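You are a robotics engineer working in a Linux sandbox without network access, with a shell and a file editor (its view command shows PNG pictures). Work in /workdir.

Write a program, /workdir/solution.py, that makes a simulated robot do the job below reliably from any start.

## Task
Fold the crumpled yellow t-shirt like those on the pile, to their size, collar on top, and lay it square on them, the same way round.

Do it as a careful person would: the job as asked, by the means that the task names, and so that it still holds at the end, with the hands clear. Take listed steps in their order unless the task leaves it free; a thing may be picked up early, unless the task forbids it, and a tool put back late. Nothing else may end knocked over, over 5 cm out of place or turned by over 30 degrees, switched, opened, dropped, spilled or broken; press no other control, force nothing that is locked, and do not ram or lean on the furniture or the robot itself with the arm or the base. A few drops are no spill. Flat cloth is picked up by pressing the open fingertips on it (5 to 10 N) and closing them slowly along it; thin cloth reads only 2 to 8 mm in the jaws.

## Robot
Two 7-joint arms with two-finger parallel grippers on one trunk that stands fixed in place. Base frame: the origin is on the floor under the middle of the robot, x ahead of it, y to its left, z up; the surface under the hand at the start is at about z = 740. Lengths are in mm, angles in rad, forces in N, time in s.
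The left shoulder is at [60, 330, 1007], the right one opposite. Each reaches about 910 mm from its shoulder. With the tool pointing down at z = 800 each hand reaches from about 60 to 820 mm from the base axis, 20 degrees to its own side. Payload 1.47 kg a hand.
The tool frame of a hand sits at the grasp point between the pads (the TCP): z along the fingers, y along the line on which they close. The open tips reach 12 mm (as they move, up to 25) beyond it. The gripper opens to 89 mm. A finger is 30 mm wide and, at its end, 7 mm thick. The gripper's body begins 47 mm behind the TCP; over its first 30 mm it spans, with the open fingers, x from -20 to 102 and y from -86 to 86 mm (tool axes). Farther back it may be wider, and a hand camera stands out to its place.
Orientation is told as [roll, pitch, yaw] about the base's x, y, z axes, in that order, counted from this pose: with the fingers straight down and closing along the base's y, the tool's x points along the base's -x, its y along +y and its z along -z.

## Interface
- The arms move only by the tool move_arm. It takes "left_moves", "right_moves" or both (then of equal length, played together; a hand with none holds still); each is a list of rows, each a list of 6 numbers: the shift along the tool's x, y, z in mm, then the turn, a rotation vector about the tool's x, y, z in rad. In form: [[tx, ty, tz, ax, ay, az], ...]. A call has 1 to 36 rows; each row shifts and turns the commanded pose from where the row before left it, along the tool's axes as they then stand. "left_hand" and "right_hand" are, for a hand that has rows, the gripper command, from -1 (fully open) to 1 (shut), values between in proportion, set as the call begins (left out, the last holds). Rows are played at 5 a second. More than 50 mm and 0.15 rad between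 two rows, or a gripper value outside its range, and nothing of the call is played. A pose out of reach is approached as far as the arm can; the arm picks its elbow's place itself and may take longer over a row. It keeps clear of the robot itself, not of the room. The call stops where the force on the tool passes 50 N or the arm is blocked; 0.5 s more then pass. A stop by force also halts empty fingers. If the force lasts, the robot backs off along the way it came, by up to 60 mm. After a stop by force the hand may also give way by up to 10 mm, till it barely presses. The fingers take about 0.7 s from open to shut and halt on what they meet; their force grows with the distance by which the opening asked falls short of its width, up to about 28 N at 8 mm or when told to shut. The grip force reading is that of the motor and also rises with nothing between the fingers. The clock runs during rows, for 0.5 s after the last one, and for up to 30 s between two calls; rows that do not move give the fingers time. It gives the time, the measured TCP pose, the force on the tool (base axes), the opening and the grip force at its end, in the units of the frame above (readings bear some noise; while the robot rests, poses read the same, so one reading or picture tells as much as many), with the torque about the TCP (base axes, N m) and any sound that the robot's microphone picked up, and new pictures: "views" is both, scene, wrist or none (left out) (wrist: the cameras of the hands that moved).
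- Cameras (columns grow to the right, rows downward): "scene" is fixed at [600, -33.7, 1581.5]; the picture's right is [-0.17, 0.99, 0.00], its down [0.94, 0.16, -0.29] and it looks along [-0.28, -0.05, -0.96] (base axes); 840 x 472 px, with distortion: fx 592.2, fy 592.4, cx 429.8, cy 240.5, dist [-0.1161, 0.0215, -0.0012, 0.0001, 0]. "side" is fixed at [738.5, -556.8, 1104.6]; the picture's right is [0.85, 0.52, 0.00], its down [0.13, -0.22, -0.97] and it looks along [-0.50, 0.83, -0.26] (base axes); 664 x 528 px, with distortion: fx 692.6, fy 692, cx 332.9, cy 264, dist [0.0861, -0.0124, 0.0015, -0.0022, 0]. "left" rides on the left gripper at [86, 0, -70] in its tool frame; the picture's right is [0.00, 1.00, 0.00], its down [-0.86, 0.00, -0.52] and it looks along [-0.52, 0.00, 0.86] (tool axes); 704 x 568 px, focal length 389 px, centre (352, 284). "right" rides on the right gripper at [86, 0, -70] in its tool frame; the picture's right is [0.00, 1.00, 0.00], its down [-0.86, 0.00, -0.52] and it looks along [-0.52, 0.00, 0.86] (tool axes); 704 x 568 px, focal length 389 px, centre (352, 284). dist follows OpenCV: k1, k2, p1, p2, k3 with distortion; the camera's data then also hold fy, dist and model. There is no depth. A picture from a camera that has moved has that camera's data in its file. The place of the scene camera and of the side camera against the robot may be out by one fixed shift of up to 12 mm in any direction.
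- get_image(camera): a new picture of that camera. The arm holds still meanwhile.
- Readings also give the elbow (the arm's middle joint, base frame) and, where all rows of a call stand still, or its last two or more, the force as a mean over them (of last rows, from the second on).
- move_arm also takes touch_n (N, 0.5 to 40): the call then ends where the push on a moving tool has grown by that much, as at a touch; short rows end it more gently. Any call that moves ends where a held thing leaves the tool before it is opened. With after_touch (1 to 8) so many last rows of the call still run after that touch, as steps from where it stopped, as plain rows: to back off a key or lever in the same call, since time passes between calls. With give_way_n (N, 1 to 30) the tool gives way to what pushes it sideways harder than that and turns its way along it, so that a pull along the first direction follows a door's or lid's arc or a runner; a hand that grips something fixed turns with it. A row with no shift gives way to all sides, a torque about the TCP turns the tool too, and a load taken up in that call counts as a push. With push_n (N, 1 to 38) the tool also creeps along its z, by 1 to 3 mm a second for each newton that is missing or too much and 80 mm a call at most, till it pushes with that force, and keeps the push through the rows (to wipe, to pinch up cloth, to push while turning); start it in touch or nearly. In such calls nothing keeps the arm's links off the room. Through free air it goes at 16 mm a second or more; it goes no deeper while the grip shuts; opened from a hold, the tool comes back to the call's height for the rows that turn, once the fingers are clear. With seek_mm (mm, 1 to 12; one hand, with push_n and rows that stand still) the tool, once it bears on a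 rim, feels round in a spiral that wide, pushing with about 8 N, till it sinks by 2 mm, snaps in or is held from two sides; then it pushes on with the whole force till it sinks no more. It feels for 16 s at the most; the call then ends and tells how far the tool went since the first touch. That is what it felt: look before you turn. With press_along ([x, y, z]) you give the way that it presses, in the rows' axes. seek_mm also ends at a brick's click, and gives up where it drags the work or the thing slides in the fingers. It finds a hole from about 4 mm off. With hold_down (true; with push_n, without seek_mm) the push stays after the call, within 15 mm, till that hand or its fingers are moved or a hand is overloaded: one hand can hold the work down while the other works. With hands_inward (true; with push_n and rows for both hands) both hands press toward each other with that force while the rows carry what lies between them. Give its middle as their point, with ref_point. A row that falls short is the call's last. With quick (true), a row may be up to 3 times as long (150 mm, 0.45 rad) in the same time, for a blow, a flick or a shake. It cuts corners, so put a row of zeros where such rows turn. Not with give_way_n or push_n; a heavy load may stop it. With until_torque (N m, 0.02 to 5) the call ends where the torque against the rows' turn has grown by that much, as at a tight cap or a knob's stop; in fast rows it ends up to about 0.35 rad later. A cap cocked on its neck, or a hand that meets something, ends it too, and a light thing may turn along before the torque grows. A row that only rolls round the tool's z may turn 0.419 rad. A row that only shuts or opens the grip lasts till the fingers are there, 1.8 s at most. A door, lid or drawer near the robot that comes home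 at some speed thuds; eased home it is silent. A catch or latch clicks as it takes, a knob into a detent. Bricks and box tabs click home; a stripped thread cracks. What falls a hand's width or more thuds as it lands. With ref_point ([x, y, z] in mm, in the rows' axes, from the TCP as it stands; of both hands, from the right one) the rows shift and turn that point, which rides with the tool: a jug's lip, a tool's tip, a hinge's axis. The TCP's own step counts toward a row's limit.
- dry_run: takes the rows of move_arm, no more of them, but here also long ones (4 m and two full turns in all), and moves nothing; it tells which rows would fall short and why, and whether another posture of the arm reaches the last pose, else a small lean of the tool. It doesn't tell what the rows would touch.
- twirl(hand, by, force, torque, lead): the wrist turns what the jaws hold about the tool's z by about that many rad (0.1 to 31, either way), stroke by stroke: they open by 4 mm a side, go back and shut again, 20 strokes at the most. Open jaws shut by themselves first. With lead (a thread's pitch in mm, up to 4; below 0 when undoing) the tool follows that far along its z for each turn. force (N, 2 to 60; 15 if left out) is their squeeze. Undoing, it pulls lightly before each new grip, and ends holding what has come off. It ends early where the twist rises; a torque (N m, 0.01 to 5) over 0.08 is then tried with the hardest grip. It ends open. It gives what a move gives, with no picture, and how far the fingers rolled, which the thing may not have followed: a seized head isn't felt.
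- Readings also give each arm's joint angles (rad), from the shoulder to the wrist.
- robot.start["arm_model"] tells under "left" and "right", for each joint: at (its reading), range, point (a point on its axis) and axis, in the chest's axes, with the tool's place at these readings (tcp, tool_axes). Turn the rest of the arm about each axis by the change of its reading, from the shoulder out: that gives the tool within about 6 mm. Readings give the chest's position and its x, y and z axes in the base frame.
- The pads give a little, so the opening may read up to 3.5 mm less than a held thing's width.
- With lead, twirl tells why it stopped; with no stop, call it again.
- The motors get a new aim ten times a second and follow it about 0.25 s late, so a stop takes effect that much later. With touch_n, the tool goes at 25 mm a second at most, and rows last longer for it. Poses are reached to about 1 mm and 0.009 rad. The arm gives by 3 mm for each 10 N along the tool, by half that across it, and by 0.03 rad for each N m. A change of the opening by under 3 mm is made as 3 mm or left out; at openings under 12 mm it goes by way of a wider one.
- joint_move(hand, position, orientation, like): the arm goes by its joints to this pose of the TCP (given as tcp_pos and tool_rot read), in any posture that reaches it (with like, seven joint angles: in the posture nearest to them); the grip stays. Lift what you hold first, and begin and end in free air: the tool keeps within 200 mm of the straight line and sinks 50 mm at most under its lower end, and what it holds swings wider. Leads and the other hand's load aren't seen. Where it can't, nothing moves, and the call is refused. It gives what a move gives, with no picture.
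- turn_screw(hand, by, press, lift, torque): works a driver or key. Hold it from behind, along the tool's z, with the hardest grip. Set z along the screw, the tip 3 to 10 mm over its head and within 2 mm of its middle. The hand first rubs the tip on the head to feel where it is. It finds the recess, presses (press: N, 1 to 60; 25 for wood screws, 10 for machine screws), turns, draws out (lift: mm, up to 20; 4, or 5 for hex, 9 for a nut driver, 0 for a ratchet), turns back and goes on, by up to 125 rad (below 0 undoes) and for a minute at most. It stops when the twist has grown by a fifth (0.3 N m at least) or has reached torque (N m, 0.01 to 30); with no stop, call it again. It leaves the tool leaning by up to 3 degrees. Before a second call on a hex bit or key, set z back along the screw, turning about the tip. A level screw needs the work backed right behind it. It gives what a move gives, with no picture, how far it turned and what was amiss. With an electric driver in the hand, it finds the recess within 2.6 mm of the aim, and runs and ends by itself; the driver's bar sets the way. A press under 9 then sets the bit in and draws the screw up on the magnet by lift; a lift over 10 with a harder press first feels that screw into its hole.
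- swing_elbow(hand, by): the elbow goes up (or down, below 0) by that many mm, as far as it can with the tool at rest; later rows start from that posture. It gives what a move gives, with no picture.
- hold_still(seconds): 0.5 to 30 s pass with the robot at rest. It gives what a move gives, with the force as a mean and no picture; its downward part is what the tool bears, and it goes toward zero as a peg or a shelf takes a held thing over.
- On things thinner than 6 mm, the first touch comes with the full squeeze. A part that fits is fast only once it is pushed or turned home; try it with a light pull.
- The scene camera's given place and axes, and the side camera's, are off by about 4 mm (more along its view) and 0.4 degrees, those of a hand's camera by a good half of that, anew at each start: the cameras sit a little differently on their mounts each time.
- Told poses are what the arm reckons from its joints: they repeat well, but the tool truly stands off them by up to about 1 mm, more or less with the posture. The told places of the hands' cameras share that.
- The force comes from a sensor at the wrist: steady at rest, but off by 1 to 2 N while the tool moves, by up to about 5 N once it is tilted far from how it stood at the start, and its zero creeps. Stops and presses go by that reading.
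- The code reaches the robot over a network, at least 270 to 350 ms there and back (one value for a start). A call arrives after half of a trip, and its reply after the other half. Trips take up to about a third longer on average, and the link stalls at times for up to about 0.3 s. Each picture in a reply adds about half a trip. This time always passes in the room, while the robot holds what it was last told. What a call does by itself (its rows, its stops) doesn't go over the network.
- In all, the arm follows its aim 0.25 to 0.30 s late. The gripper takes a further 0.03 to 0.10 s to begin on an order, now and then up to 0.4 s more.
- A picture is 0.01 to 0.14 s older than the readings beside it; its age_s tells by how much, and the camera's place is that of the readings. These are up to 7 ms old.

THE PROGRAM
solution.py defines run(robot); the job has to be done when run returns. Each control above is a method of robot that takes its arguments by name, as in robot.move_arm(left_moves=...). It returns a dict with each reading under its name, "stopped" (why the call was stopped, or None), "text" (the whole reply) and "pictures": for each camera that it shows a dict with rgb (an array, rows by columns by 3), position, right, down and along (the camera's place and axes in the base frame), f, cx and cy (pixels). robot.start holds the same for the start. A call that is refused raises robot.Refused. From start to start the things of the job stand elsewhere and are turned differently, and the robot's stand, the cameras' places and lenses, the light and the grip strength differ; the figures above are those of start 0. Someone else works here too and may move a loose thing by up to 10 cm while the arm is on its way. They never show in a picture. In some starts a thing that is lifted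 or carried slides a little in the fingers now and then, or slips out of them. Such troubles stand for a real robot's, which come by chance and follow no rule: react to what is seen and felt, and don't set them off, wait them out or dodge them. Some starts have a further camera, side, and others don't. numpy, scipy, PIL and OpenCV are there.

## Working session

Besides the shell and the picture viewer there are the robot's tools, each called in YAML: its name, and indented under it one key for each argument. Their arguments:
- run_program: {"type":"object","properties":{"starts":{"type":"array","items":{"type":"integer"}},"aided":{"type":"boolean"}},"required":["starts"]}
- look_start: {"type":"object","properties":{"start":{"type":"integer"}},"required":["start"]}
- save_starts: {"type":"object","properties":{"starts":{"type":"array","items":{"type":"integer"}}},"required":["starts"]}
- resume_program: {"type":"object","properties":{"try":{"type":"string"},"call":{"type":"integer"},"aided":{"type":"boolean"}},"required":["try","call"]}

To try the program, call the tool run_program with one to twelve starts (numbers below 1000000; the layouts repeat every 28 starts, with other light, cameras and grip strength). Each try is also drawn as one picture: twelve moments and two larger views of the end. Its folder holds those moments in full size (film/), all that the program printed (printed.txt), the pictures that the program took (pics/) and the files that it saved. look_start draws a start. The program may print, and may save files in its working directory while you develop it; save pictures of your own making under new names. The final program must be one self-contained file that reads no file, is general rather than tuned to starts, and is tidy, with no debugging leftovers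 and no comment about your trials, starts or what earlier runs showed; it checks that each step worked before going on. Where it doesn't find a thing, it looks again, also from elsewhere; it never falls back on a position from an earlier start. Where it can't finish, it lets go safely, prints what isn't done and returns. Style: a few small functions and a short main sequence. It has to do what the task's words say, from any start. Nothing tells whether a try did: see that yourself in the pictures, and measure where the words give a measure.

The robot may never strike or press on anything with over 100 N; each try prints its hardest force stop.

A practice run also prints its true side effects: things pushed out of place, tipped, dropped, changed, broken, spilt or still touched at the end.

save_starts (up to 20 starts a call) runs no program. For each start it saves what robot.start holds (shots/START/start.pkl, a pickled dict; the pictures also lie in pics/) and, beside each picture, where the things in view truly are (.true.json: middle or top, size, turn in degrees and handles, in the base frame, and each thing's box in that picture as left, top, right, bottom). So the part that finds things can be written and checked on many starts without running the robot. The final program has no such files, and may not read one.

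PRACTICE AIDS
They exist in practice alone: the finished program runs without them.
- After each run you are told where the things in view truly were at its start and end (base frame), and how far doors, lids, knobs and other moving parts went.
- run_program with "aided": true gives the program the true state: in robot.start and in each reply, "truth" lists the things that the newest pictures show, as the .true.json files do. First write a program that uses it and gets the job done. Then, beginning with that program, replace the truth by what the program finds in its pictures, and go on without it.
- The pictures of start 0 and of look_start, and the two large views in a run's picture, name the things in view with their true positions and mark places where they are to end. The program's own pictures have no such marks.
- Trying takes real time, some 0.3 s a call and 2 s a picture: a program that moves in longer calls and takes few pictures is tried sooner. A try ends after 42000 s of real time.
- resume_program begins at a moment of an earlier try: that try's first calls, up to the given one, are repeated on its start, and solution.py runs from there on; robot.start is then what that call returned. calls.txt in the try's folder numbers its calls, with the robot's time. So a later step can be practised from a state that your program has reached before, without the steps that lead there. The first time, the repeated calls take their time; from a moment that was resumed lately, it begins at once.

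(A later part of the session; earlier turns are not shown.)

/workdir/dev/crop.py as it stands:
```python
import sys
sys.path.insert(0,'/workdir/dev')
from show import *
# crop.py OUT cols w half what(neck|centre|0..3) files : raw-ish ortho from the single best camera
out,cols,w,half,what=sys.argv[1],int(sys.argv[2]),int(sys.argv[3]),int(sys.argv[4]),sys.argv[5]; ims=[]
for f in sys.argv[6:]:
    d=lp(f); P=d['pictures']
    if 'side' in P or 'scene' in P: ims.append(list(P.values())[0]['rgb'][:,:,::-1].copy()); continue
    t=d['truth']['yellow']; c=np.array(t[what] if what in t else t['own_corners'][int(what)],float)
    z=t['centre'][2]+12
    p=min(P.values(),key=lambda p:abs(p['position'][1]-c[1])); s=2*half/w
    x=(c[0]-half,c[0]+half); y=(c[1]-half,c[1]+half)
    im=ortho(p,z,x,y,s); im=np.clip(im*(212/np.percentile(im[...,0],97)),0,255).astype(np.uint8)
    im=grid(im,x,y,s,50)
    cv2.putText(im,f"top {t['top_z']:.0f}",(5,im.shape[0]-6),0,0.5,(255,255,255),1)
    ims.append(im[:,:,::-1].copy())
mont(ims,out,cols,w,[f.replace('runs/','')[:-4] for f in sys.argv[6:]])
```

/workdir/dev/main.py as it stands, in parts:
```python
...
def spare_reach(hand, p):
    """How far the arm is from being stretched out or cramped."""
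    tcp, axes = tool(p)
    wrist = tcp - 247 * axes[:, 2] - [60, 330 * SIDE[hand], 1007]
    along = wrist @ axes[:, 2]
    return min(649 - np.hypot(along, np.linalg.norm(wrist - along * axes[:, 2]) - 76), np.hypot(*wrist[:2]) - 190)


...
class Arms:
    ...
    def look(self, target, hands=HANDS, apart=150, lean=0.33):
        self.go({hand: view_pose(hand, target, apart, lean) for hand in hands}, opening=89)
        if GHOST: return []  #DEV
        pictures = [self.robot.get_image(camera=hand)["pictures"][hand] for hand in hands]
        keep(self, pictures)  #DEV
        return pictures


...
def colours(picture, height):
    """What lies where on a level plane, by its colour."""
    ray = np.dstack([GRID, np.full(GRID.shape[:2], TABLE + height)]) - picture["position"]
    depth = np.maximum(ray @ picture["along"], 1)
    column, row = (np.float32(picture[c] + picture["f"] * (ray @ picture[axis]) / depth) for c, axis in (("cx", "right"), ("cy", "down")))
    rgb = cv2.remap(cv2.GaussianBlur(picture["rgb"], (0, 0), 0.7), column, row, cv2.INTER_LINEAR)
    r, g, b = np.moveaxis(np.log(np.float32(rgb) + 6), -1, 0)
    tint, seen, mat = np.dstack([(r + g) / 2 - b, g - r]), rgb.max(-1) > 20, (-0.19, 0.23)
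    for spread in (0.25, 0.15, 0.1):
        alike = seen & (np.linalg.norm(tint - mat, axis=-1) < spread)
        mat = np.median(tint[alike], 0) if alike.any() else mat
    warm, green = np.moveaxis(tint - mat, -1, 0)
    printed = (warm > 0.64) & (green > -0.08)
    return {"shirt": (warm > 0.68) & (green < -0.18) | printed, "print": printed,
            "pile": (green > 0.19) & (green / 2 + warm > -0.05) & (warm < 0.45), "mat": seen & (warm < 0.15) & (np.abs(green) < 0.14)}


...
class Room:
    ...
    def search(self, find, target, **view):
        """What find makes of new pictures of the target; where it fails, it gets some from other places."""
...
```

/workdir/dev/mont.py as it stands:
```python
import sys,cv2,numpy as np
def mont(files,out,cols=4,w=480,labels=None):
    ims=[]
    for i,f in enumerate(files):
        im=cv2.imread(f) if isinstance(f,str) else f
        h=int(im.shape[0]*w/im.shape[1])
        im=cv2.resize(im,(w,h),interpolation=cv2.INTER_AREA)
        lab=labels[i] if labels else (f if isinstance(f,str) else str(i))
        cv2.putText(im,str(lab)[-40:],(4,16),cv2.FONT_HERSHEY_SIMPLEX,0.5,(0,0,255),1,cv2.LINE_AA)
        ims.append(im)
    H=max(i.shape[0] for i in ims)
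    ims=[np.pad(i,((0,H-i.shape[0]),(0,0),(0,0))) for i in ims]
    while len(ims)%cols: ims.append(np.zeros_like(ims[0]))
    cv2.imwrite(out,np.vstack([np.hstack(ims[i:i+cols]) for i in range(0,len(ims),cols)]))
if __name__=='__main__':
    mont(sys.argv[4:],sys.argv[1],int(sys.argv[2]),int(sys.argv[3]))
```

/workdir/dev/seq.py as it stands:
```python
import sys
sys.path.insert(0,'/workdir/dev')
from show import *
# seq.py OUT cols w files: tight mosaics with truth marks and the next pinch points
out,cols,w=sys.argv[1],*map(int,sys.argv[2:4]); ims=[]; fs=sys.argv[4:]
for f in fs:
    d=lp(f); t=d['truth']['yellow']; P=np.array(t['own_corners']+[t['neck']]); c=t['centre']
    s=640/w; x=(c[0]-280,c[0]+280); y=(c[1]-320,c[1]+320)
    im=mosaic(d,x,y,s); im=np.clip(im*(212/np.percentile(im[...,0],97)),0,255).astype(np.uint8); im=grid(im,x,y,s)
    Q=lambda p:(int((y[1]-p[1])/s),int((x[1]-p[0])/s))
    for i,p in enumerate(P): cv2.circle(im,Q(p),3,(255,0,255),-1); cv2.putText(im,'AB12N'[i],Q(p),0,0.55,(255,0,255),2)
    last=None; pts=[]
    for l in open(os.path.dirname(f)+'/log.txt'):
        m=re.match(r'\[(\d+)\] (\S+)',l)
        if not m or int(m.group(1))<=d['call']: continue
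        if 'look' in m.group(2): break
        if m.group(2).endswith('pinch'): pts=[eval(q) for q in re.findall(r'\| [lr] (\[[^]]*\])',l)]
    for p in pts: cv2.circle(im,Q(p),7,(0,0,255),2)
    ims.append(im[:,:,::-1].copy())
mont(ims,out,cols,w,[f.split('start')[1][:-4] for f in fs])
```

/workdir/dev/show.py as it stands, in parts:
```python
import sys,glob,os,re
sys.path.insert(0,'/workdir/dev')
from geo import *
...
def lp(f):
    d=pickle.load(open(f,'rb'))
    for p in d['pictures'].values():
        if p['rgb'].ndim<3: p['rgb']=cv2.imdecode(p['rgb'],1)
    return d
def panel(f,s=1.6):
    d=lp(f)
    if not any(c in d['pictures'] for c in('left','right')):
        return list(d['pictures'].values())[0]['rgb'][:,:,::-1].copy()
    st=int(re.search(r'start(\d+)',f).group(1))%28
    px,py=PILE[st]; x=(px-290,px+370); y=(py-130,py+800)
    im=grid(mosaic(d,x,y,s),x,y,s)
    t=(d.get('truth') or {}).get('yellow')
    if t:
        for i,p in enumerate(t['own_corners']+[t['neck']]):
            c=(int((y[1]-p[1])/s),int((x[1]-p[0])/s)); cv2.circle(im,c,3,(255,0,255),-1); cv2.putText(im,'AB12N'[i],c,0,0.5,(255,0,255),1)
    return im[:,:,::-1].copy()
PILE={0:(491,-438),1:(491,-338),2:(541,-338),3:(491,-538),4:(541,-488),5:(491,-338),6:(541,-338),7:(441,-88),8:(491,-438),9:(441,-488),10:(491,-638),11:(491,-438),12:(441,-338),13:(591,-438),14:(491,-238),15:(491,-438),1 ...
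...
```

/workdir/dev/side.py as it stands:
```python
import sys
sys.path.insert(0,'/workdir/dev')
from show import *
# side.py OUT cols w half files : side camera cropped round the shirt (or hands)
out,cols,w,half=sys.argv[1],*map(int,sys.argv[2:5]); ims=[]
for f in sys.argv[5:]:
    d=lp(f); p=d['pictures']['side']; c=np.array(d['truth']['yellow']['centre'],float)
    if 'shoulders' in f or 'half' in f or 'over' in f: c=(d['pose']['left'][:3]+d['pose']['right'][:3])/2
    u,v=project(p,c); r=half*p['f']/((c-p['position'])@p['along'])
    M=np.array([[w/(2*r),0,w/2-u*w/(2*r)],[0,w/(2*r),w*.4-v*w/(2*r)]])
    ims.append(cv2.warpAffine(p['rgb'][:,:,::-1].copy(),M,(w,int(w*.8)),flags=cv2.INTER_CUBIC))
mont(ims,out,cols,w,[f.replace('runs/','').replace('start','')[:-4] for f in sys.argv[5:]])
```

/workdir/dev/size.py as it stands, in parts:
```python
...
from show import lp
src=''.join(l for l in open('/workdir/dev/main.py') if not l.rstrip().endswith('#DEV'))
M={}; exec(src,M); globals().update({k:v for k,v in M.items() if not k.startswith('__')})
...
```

View /tmp/a.png

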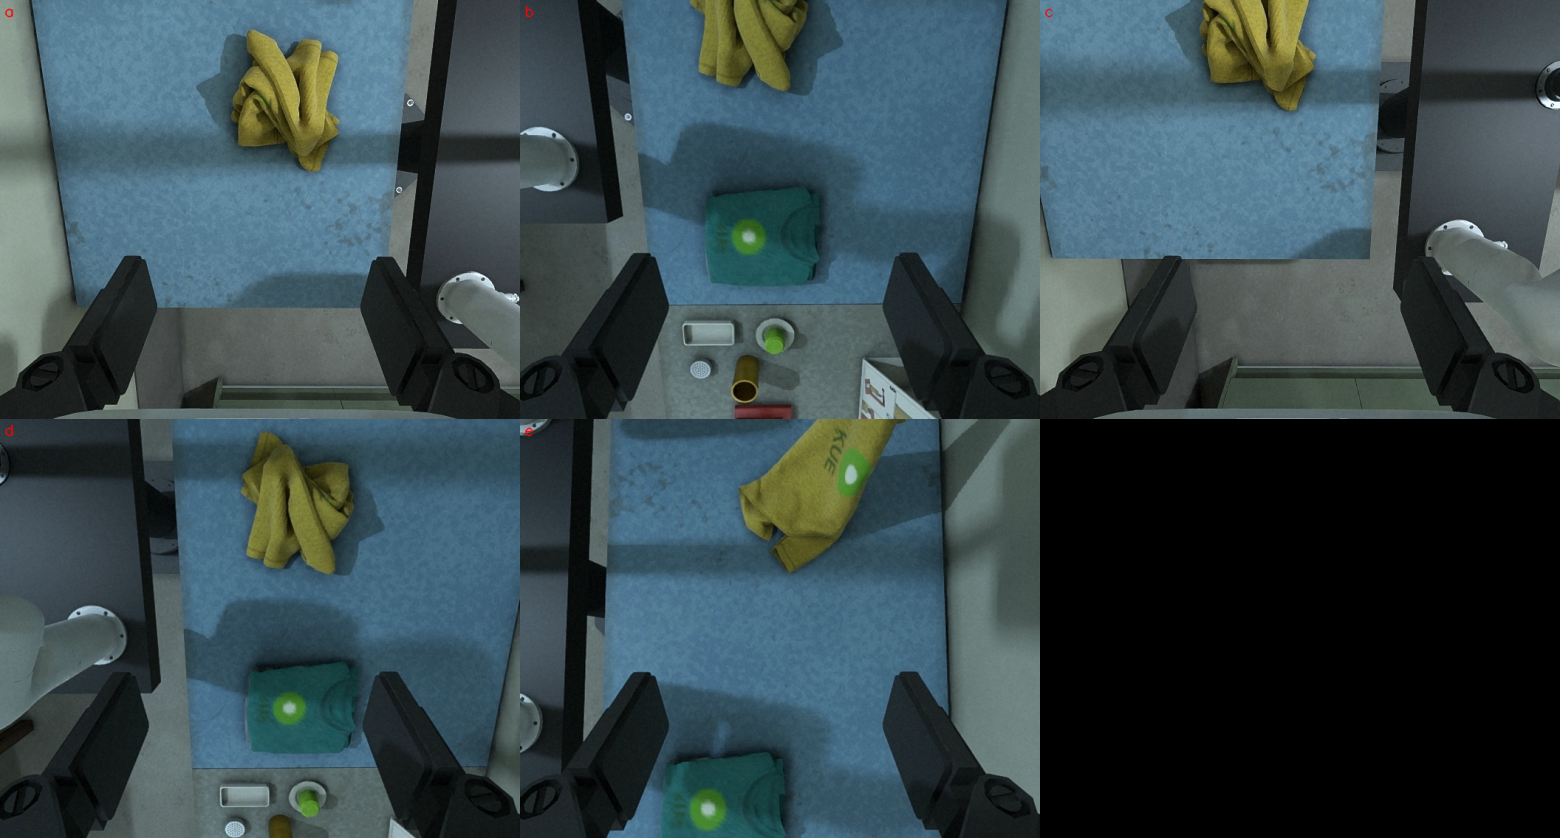

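```bash
cd /workdir && ls shots | tr '\n' ' '; cat > dev/tints.py <<'EOF'
import sys
sys.path.insert(0,'/workdir/dev')
from show import *
src=''.join(l for l in open('/workdir/dev/main.py') if not l.rstrip().endswith('#DEV'))
src=src.replace('    printed = (warm','    DBG.update(tint=tint,mat=mat,seen=seen,rgb=rgb)\n    printed = (warm')
M={'DBG':{}}; exec(src,M); G=M['GRID']; DBG=M['DBG']
items=[(f,int(re.search(r'start(\d+)',f).group(1))) for f in sorted(glob.glob('/workdir/runs/0[23]*/v01_init.pkl'))]+[(f,int(f.split('/')[-2])) for f in sorted(glob.glob('/workdir/shots/*/start.pkl'))]
done=set(); R=[]
for f,st in items:
    if st in done: continue
    done.add(st); d=lp(f); px,py=PILE[st%28]
    for c in ('left','right'):
        p=d['pictures'][c]; M['colours'](p,0); t=DBG['tint']; s=DBG['seen']
        inmat=s&(G[...,0]>px-230)&(G[...,0]<px+430)&(G[...,1]>py+150)&(G[...,1]<py+820)
        sh=inmat&(t[...,0]>np.percentile(t[inmat][:,0],20)+0.7)
        m=np.median(t[inmat&~sh],0); y=np.median(t[sh],0) if sh.sum()>300 else m*np.nan
        pl=s&(abs(G[...,0]-px)<90)&(abs(G[...,1]-py)<70); q=np.median(t[pl],0) if pl.sum()>3000 and 'runs' in f and c=='right' else m*np.nan
        R.append([st,c=='right',*m,*(np.array(DBG['mat'])-m),*(y-m),*(q-m),np.median(DBG['rgb'][inmat&~sh][:,1])])
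R=np.array(R); np.set_printoptions(suppress=True,precision=2,linewidth=200)
print(len(R)); print(np.nanpercentile(R,[0,2,10,50,90,98,100],axis=0)[:,2:])
print(R[np.argsort(-np.hypot(R[:,4],R[:,5]))[:6]])
EOF
python3 dev/tints.py
```

```text
0 1 10 1001 10010 11 11011 12 12012 13 13013 14 14014 15 15015 16 16016 17 17017 18 18018 19 19019 2 20 2002 20020 21 22 23 24 25 26 27 3 3003 4 4004 5 5005 6 6006 7 7007 8 8008 9 9009 192
[[ -0.4    0.07  -0.04  -0.24   1.1   -0.41  -0.1    0.42  76.  ]
 [ -0.3    0.14  -0.03  -0.     1.1   -0.4   -0.09   0.43  87.82]
 [ -0.25   0.18  -0.01  -0.     1.12  -0.39  -0.08   0.43  96.1 ]
 [ -0.19   0.22  -0.     0.     1.14  -0.39  -0.04   0.44 113.  ]
 [ -0.12   0.28   0.     0.     1.18  -0.38  -0.02   0.45 134.  ]
 [ -0.08   0.3    0.01   0.01   1.21  -0.37  -0.02   0.46 149.18]
 [ -0.02   0.41   0.33   0.01   1.24  -0.37  -0.02   0.48 164.  ]]
[[  384.       1.      -0.4      0.41     0.33    -0.24     1.15    -0.4     -0.05     0.48   102.  ]
 [19019.       1.      -0.17     0.22    -0.04     0.01     1.1     -0.37      nan      nan    88.  ]
 [   10.       1.      -0.12     0.23    -0.04     0.01     1.19    -0.39    -0.1      0.45    89.  ]
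 [15015.       1.      -0.13     0.19    -0.03     0.01      nan      nan      nan      nan    98.  ]
 [  346.       1.      -0.13     0.22    -0.03     0.01     1.19    -0.39    -0.08     0.44    95.  ]
 [ 7007.       1.      -0.21     0.23    -0.03     0.01     1.13    -0.38      nan      nan    84.  ]]
```

```bash
cd /workdir && grep -v truth runs/031_start367/log.txt | sed 's/ J\[[^]]*\]//g' | grep -B8 -m1 'slipped' | cut -c1-220; for s in 374 375; do echo == $s; grep -v truth runs/031_start$s/log.txt | sed 's/ J\[[^]]*\]//g' | grep -i -B4 -A3 -m1 'stopped.*force\|50 N' | cut -c1-260; done; echo == 382; grep -v truth runs/031_start382/log.txt | grep '^pile\|onpile\|^reach\|^edges\|^spine\|!' | cut -c1-200; echo == 370;  grep '^reach\|^edges\|^corner' runs/031_start370/log.txt
```

```text
[36] open_out.open_out.lift_hem.pinch t=94.0 | l [623, 112, 751] [-0.09, 0.2, 0.0] F[-0.2, -0.2, 0.0] o31.7 | r [596, -183, 751] [-0.09, 0.2, 0.0] F[0.6, -0.2, 0.0] o32.0
[37] open_out.open_out.lift_hem.pinch t=95.5 | l [624, 112, 746] [-0.09, 0.2, 0.0] F[-0.1, -0.1, 0.1] o31.7 | r [598, -183, 745] [-0.09, 0.2, 0.0] F[-0.3, -0.3, 2.5] o32.0
[38] open_out.open_out.lift_hem.pinch t=97.0 | l [625, 112, 745] [-0.08, 0.21, -0.0] F[-0.9, 0.2, 5.7] o31.7 | r [598, -182, 745] [-0.09, 0.2, 0.0] F[-0.9, -0.6, 4.5] o32.0
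[39] open_out.open_out.lift_hem.pinch t=102.9 | l [626, 110, 744] [-0.09, 0.21, -0.0] F[-0.1, -1.8, 5.8] o4.5 | r [600, -181, 745] [-0.09, 0.2, 0.0] F[0.0, 0.8, 6.1] o5.1
[40] open_out.open_out.lift_hem t=105.0 | l [521, 121, 854] [-0.09, 0.21, 0.0] F[0.1, -1.1, -0.2] o4.5 | r [495, -173, 854] [-0.09, 0.2, 0.0] F[0.2, 1.0, -0.3] o4.8
[41] open_out.open_out.lift_hem t=107.7 | l [266, 143, 1038] [-0.09, 0.21, 0.0] F[-0.2, -0.1, -0.4] o3.8 | r [240, -151, 1038] [-0.09, 0.2, 0.0] F[0.3, -0.1, -0.4] o3.5
[43] open_out.open_out.lift_hem t=109.5 | l [285, 145, 1028] [-0.08, 0.2, 0.0] F[-0.5, 0.1, -0.4] o3.8 | r [260, -151, 1026] [-0.09, 0.2, 0.0] F[0.3, 0.0, -0.4] o0.0
      ! stopped in row 1 (right hand): the held thing left the tool; the commanded pose is now the measured one
      ! setback the shirt slipped from the fingers
== 374
[256] open_out.open_out.take_sleeves.pinch.go t=692.2 | r [507, -328, 828] [-0.6, 0.0, 0.0] F[0.1, -0.8, 0.4] o40.0 | l [332, 161, 828] [1.81, 0.0, 0.0] F[0.1, 0.3, 0.3] o39.6
[257] open_out.open_out.take_sleeves.pinch t=693.8 | r [507, -328, 748] [-0.6, 0.0, 0.0] F[0.3, -1.0, 0.2] o40.0 | l [332, 161, 748] [1.81, 0.0, 0.0] F[0.2, 0.4, 0.7] o39.6
[258] open_out.open_out.take_sleeves.pinch t=695.3 | r [506, -328, 743] [-0.6, 0.0, 0.0] F[0.1, -0.7, 0.5] o40.0 | l [333, 160, 742] [1.81, 0.0, 0.0] F[-0.1, 0.3, 0.3] o39.6
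[259] open_out.open_out.take_sleeves.pinch t=697.3 | r [508, -329, 742] [-0.6, 0.01, 0.01] F[0.2, -0.8, 1.9] o40.0 | l [335, 159, 739] [1.81, -0.0, 0.01] F[-0.2, -1.0, 1.1] o40.5
      ! stopped in row 3 (left hand): the force on the tool passed its limit at 50 N (the readings are from after the stop); the commanded pose is now the measured one
[260] open_out.open_out.take_sleeves.pinch t=699.0 | r [508, -328, 741] [-0.6, 0.01, 0.01] F[-1.2, -0.8, 6.4] o40.0 | l [335, 160, 739] [1.82, 0.0, 0.01] F[-1.8, 1.6, 6.5] o40.5
[261] open_out.open_out.take_sleeves.pinch t=701.3 | r [509, -328, 742] [-0.6, 0.01, 0.01] F[-0.3, -0.3, 6.6] o3.6 | l [335, 160, 742] [1.81, -0.0, 0.01] F[0.0, -0.3, 0.3] o3.6
[262] open_out.open_out.lay_out t=705.0 | l [630, 131, 1115] [1.57, -0.04, -0.12] F[-0.1, -0.1, 0.4] o3.6 | r [630, -299, 1115] [-1.57, -0.0, 0.03] F[0.4, -0.5, 0.0] o3.6
== 375
[163] open_out.open_out.take_sleeves.pinch t=404.0 | l [601, 154, 748] [0.76, 0.0, 0.0] F[0.3, -0.3, -0.4] o40.5 | r [329, -219, 748] [-2.13, 0.0, 0.0] F[-0.4, -0.1, 0.3] o40.0
[164] open_out.open_out.take_sleeves.pinch t=405.5 | l [603, 156, 742] [0.76, 0.0, -0.0] F[-0.5, -0.4, 2.5] o40.5 | r [328, -222, 740] [-2.12, 0.0, 0.0] F[-0.5, 0.0, -0.1] o40.0
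[165] open_out.open_out.take_sleeves.pinch t=407.1 | l [603, 156, 741] [0.76, 0.0, -0.0] F[0.1, -0.3, 4.9] o40.5 | r [328, -221, 739] [-2.12, 0.0, 0.0] F[-4.5, -1.6, 9.6] o40.8
[166] open_out.open_out.take_sleeves.pinch t=408.5 | l [604, 156, 742] [0.76, 0.0, -0.01] F[0.0, -0.1, 0.9] o4.1 | r [329, -221, 740] [-2.12, 0.0, 0.0] F[-0.5, 0.0, 0.2] o4.3
      ! stopped in row 1 (right hand): the force on the tool passed its limit at 50 N (the readings are from after the stop); the commanded pose is now the measured one
[167] open_out.open_out.lay_out t=412.7 | l [630, 260, 1115] [1.57, -0.0, -0.04] F[0.1, -0.5, -0.6] o4.1 | r [630, -170, 1115] [-1.57, -0.02, 0.09] F[-0.5, -0.1, -0.1] o4.3
[168] open_out.open_out.lay_out t=416.1 | l [631, 315, 1114] [1.57, -0.0, -0.03] F[0.2, -2.7, -0.7] o4.1 | r [629, -225, 1115] [-1.57, -0.02, 0.08] F[-0.5, 2.2, -0.1] o4.3
width 534.56
== 382
pile [491.29, -634.01] [231.96, 209.68] 1.02
reach [134, 131, 124, 116, 112, 107, 103, 94, 84]
reach [86, 88, 90, 91, 93, 95, 94, 91, 87]
edges [[124.0, 116.0, 105.0, 99.0, 94.0, 86.0, 70.0], [-86.0, -89.0, -90.0, -93.0, -94.0, -91.0, -87.0]]
pile [491.26, -634.88] [231.96, 207.66] 1.08
pile [494.0, -438.0] [208.0, 232.0] 90.0
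edges [[101.0, 101.0, 100.0, 100.0, 97.0, 97.0, 97.0], [-103.0, -103.0, -102.0, -100.0, -99.0, -99.0, -100.0]]
spine 237.65
onpile [0.0, 8.0, 0.0, 20.0] [5.0, 8.0, 7.0, 14.0]
      ! setback the shirt doesn't lie square on the pile
reach [130, 127, 123, 116, 114, 109, 105, 96, 92]
reach [93, 95, 95, 95, 95, 95, 94, 93, 88]
edges [[121.0, 115.0, 105.0, 103.0, 98.0, 88.0, 82.0], [-93.0, -95.0, -95.0, -95.0, -94.0, -92.0, -86.0]]
pile [502.03, -631.46] [233.48, 208.87] 3.81
pile [510.0, -437.0] [206.0, 232.0] 90.0
edges [[103.0, 100.0, 101.0, 98.0, 96.0, 95.0, 94.0], [-108.0, -109.0, -108.0, -107.0, -106.0, -103.0, -102.0]]
spine 244.52
      ! left hand : row 24 (row 24: the arm is stretched; short by 4.0 mm and 0.0 rad)
      ! left hand : row 8 (row 8: the arm is stretched; short by 3.0 mm and 0.017 rad)
onpile [-230.0, -5.0, 128.0, 5.0] [1.0, 14.0, 7.0, 6.0]
      ! setback the shirt doesn't lie square on the pile
      ! missed ['right']
      ! missed ['right']
      ! setback the fingers didn't catch the cloth
      ! left hand : row 18 (row 18: the arm is stretched; short by 35.0 mm and 0.035 rad)
      ! unwind refused
      ! left hand : row 1 (row 1: the arm is stretched; short by 8.0 mm and 0.017 rad)
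      ! left hand : row 1 (row 1: the arm is stretched; short by 14.0 mm and 0.017 rad)
      ! left hand : row 1 (row 1: the arm is stretched; short by 0.0 mm and 0.0 rad)
      ! left hand : row 1 (row 1: the arm is stretched; short by 0.0 mm and 0.0 rad)
      ! left hand : row 1 (row 1: the arm is stretched; short by 0.0 mm and 0.0 rad)
      ! missed ['left']
      ! left hand : row 1 (row 1: the arm is stretched; short by 13.0 mm and 0.017 rad)
      ! unwind refused
      ! left hand : row 1 (row 1: the arm is stretched; short by 11.0 mm and 0.017 rad)
      ! left hand : row 1 (row 1: the arm is stretched; short by 14.0 mm and 0.052 rad)
      ! left hand : row 1 (row 1: the arm is stretched; short by 0.0 mm and 0.0 rad)
      ! left hand : row 1 (row 1: the arm is stretched; short by 0.0 mm and 0.0 rad)
      ! left hand : row 1 (row 1: the arm is stretched; short by 0.0 mm and 0.0 rad)
      ! missed ['left']
      ! setback the fingers didn't catch the cloth
      ! left hand : row 18 (row 18: the arm is stretched; short by 34.0 mm and 0.035 rad)
      ! unwind refused
      ! left hand : row 1 (row 1: the arm is stretched; short by 9.0 mm and 0.017 rad)
      ! left hand : row 1 (row 1: the arm is stretched; short by 16.0 mm and 0.035 rad)
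      ! left hand : row 1 (row 1: the arm is stretched; short by 0.0 mm and 0.0 rad)
      ! left hand : row 1 (row 1: the arm is stretched; short by 0.0 mm and 0.0 rad)
      ! left hand : row 1 (row 1: the arm is stretched; short by 0.0 mm and 0.0 rad)
      ! missed ['left']
      ! left hand : row 1 (row 1: the arm is stretched; short by 14.0 mm and 0.035 rad)
      ! unwind refused
      ! left hand : row 1 (row 1: the arm is stretched; short by 13.0 mm and 0.035 rad)
      ! left hand : row 1 (row 1: the arm is stretched; short by 15.0 mm and 0.017 rad)
      ! left hand : row 1 (row 1: the arm is stretched; short by 0.0 mm and 0.0 rad)
      ! left hand : row 1 (row 1: the arm is stretched; short by 0.0 mm and 0.0 rad)
      ! left hand : row 1 (row 1: the arm is stretched; short by 0.0 mm and 0.0 rad)
      ! missed ['left']
      ! setback the fingers didn't catch the cloth
== 370
corner 450 [-0.03, 0.27, 0.0] 10.05
reach [147, 144, 139, 134, 130, 122, 117, 107, 97]
corner 450 [0.02, 0.34, 0.0] 10.06
reach [127, 125, 123, 122, 120, 114, 108, 103, 93]
corner 450 [-0.04, 0.45, 0.0] 9.88
reach [97, 96, 95, 96, 98, 98, 97, 96, 94]
edges [[97.0, 95.0, 95.0, 98.0, 98.0, 96.0, 92.0], [-114.0, -111.0, -107.0, -103.0, -97.0, -90.0, -80.0]]
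edges [[105.0, 102.0, 102.0, 100.0, 100.0, 100.0, 100.0], [-103.0, -104.0, -102.0, -102.0, -100.0, -98.0, -98.0]]
```

```bash
cd /workdir && ls runs/031_start382 runs/031_start370 | grep pkl | sed 's/.pkl//' | tr '\n' ' '
```

```text
v01_init v02_take_ends v03_take_ends v04_hang v05_shaken v06_survey v07_top v08_survey v09_over v10_fold_sides v11_take_ends v12_take_ends v13_hang v14_shaken v15_survey v16_hang v17_shaken v18_survey v19_take_ends v20_take_ends v21_hang v22_shaken v23_survey v24_hang v25_shaken v26_survey v27_top v28_survey v29_over v30_fold_sides v31_over v32_fold_sides v33_half v34_find_pile v35_stack v36_spine v37_on v38_inspect_pile v39_end v40_take_ends v41_take_ends v42_hang v43_shaken v44_survey v45_hang v46_shaken v47_survey v48_take_ends v49_take_ends v50_hang v51_shaken v52_survey v53_hang v54_shaken v55_survey v56_final v57_end v01_init v02_take_ends v03_take_ends v04_survey v05_top v06_survey v07_over v08_fold_sides v09_over v10_fold_sides v11_half v12_find_pile v13_slid v14_find_pile v15_stack v16_spine v17_on v18_inspect_pile v19_slid v20_take_ends v21_take_ends v22_survey v23_survey v24_top v25_survey v26_over v27_fold_sides v28_over v29_fold_sides v30_half v31_find_pile v32_slid v33_find_pile v34_stack v35_spine v36_on v37_inspect_pile v38_slid v39_take_ends v40_take_ends v41_final v42_end 
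```

```bash
cd /workdir && python3 dev/seq.py /tmp/a.png 4 400 runs/031_start370/v{08,10,28,30}_*.pkl runs/031_start382/v{06,08,10,18,25,27,29,37}_*.pkl; grep -v truth runs/031_start382/log.txt | sed 's/ J\[[^]]*\]//g; s/ F\[[^]]*\]//g' | grep -A22 '^spine 244' | cut -c1-200
```

```text
spine 244.52
[259] stack.go t=648.8 | r [440, -166, 1000] [-1.27, 0.0, 0.0] o88.7
[260] stack.go.unwind t=651.1 | r [440, -166, 1000] [-1.27, 0.0, 0.0] o88.7
[261] stack.go t=652.2 | r [440, -166, 1000] [-1.27, 0.0, 0.0] o88.7
[262] stack.pinch.go t=655.7 | l [494, 79, 834] [-1.53, 0.42, 0.0] o43.5 | r [500, -66, 829] [-1.53, -0.1, 0.0] o44.5
[263] stack.pinch t=657.0 | l [494, 79, 754] [-1.53, 0.42, 0.0] o43.5 | r [500, -66, 749] [-1.53, -0.1, 0.0] o44.5
[264] stack.pinch t=658.4 | l [495, 76, 752] [-1.54, 0.42, -0.0] o43.9 | r [500, -65, 747] [-1.53, -0.1, -0.0] o44.5
[265] stack.pinch t=660.5 | l [495, 75, 753] [-1.54, 0.42, 0.01] o4.8 | r [501, -64, 748] [-1.53, -0.11, 0.0] o6.5
[266] stack t=664.0 | l [395, 72, 1040] [-1.54, 0.42, 0.0] o4.8 | r [401, -69, 1040] [-1.53, -0.11, 0.0] o6.1
[268] stack t=671.1 | l [677, -362, 1045] [-1.58, 1.0, 1.06] o4.1 | r [677, -509, 1049] [-1.58, -0.07, 0.13] o6.1
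      ! left hand : row 24 (row 24: the arm is stretched; short by 4.0 mm and 0.0 rad)
[269] stack t=674.5 | l [675, -365, 1036] [-1.58, 0.98, 1.04] o4.1 | r [677, -509, 1032] [-1.58, -0.07, 0.11] o6.1
      ! left hand : row 8 (row 8: the arm is stretched; short by 3.0 mm and 0.017 rad)
[271] stack.release t=676.2 | l [675, -365, 1036] [-1.58, 0.98, 1.04] o36.0 | r [677, -509, 1032] [-1.58, -0.07, 0.11] o36.0
[272] stack.release t=678.2 | l [654, -327, 1109] [-1.58, 0.98, 1.04] o36.0 | r [672, -512, 1136] [-1.58, -0.02, 0.29] o36.0
[273] stack t=680.5 | l [654, -227, 1189] [-1.58, 0.98, 1.04] o36.0
[274] stack.go t=683.3 | l [480, 150, 1100] [-1.57, 0.3, 0.0] o36.0
[275] inspect_pile.inspect_pile.look.go t=689.6 | r [503, -476, 1203] [1.57, 0.3, -0.05] o88.7
onpile [-230.0, -5.0, 128.0, 5.0] [1.0, 14.0, 7.0, 6.0]
      ! setback the shirt doesn't lie square on the pile
[277] let_go.release t=692.1 | l [480, 150, 1100] [-1.57, 0.3, 0.0] o29.9 | r [503, -476, 1203] [1.57, 0.3, -0.05] o30.3
[278] let_go.release t=693.8 | l [480, 163, 1203] [-1.57, 0.3, 0.0] o29.9 | r [501, -489, 1306] [1.57, 0.23, -0.4] o30.3
[279] return_pile.slide_pile.go t=699.7 | r [510, -284, 879] [-1.46, 0.5, 0.0] o88.7
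```

View /tmp/a.png

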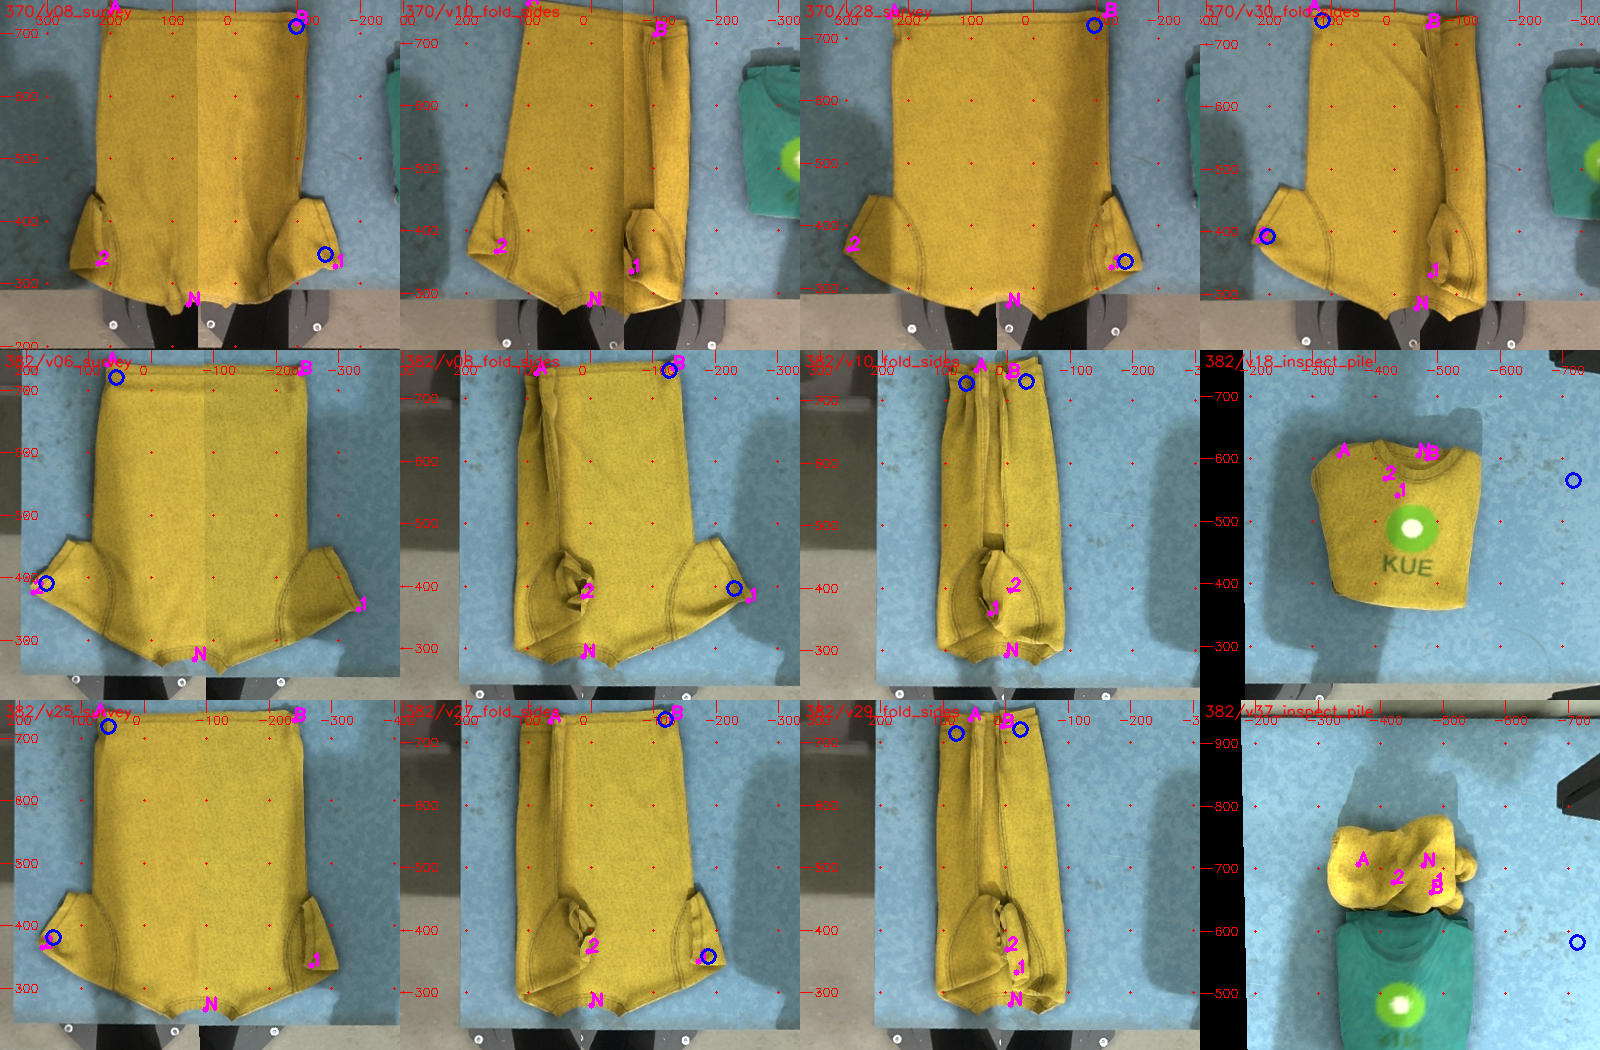

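```bash
cd /workdir && python3 dev/side.py /tmp/b.png 4 400 230 runs/031_start382/v{11_half,16_spine,17_on,35_spine}.pkl; python3 dev/crop.py /tmp/c.png 4 400 190 centre runs/031_start382/v{15,34}_stack.pkl runs/031_start374/v*_stack.pkl runs/031_start389/v*_stack.pkl; python3 -c "
import cv2,numpy as np
cv2.imwrite('/tmp/a.png',np.vstack([cv2.imread('/tmp/b.png'),cv2.imread('/tmp/c.png')]))"; grep -h 'stack t=' runs/031*/log.txt runs/030*/log.txt | grep ', 10[45][0-9]\]' | awk '{gsub(/[\[\],]/,""); if ($7<-100) print $6,$7,$8,$9,$10,$11}' > /tmp/st.txt; python3 - <<'EOF'
src=''.join(l for l in open('/workdir/dev/main.py') if not l.rstrip().endswith('#DEV')); exec(src)
for p in np.loadtxt('/tmp/st.txt'): print(p.tolist(), round(spare_reach('left',p),1))
EOF
grep -c stretched runs/031*/log.txt
```

```text
[702.0, -264.0, 1043.0, -1.57, 1.02, 0.73] 32.7
[655.0, -358.0, 1049.0, -1.56, 1.04, 1.04] 18.4
[706.0, -262.0, 1049.0, -1.55, 1.04, 0.74] 32.1
[657.0, -363.0, 1049.0, -1.55, 1.05, 1.03] 13.3
[660.0, -368.0, 1042.0, -1.55, 1.05, 1.02] 7.9
[652.0, -366.0, 1043.0, -1.57, 1.04, 1.03] 14.5
[608.0, -315.0, 1049.0, -1.57, 0.97, 0.3] 32.5
[661.0, -370.0, 1049.0, -1.57, 1.02, 1.05] 5.6
[677.0, -362.0, 1045.0, -1.58, 1.0, 1.06] 1.1
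[660.0, -359.0, 1043.0, -1.56, 1.03, 1.03] 14.6
[660.0, -364.0, 1049.0, -1.59, 1.0, 1.06] 10.6
[653.0, -366.0, 1043.0, -1.55, 1.05, 1.02] 14.0
[649.0, -371.0, 1042.0, -1.59, 1.01, 1.04] 12.8
[654.0, -262.0, 1049.0, -1.56, 0.94, 0.32] 31.3
[598.0, -417.0, 1049.0, -1.56, 1.17, 0.87] 5.3
[646.0, -164.0, 1042.0, -1.54, 0.71, 0.07] 32.5
[697.0, -311.0, 1043.0, -1.55, 0.95, 1.12] 25.8
[600.0, -120.0, 1049.0, -1.56, 0.64, 0.0] 61.5
[600.0, -309.0, 1049.0, -1.54, 0.91, 0.23] 32.5
[644.0, -363.0, 1049.0, -1.56, 1.05, 1.03] 21.7
[749.0, -285.0, 1049.0, -1.55, 0.89, 1.16] 5.7
runs/031_start366/log.txt:0
runs/031_start367/log.txt:0
runs/031_start370/log.txt:0
runs/031_start372/log.txt:0
runs/031_start374/log.txt:0
runs/031_start375/log.txt:0
runs/031_start381/log.txt:0
runs/031_start382/log.txt:26
runs/031_start384/log.txt:0
runs/031_start389/log.txt:0
runs/031_start395/log.txt:0
runs/031_start423/log.txt:0
```

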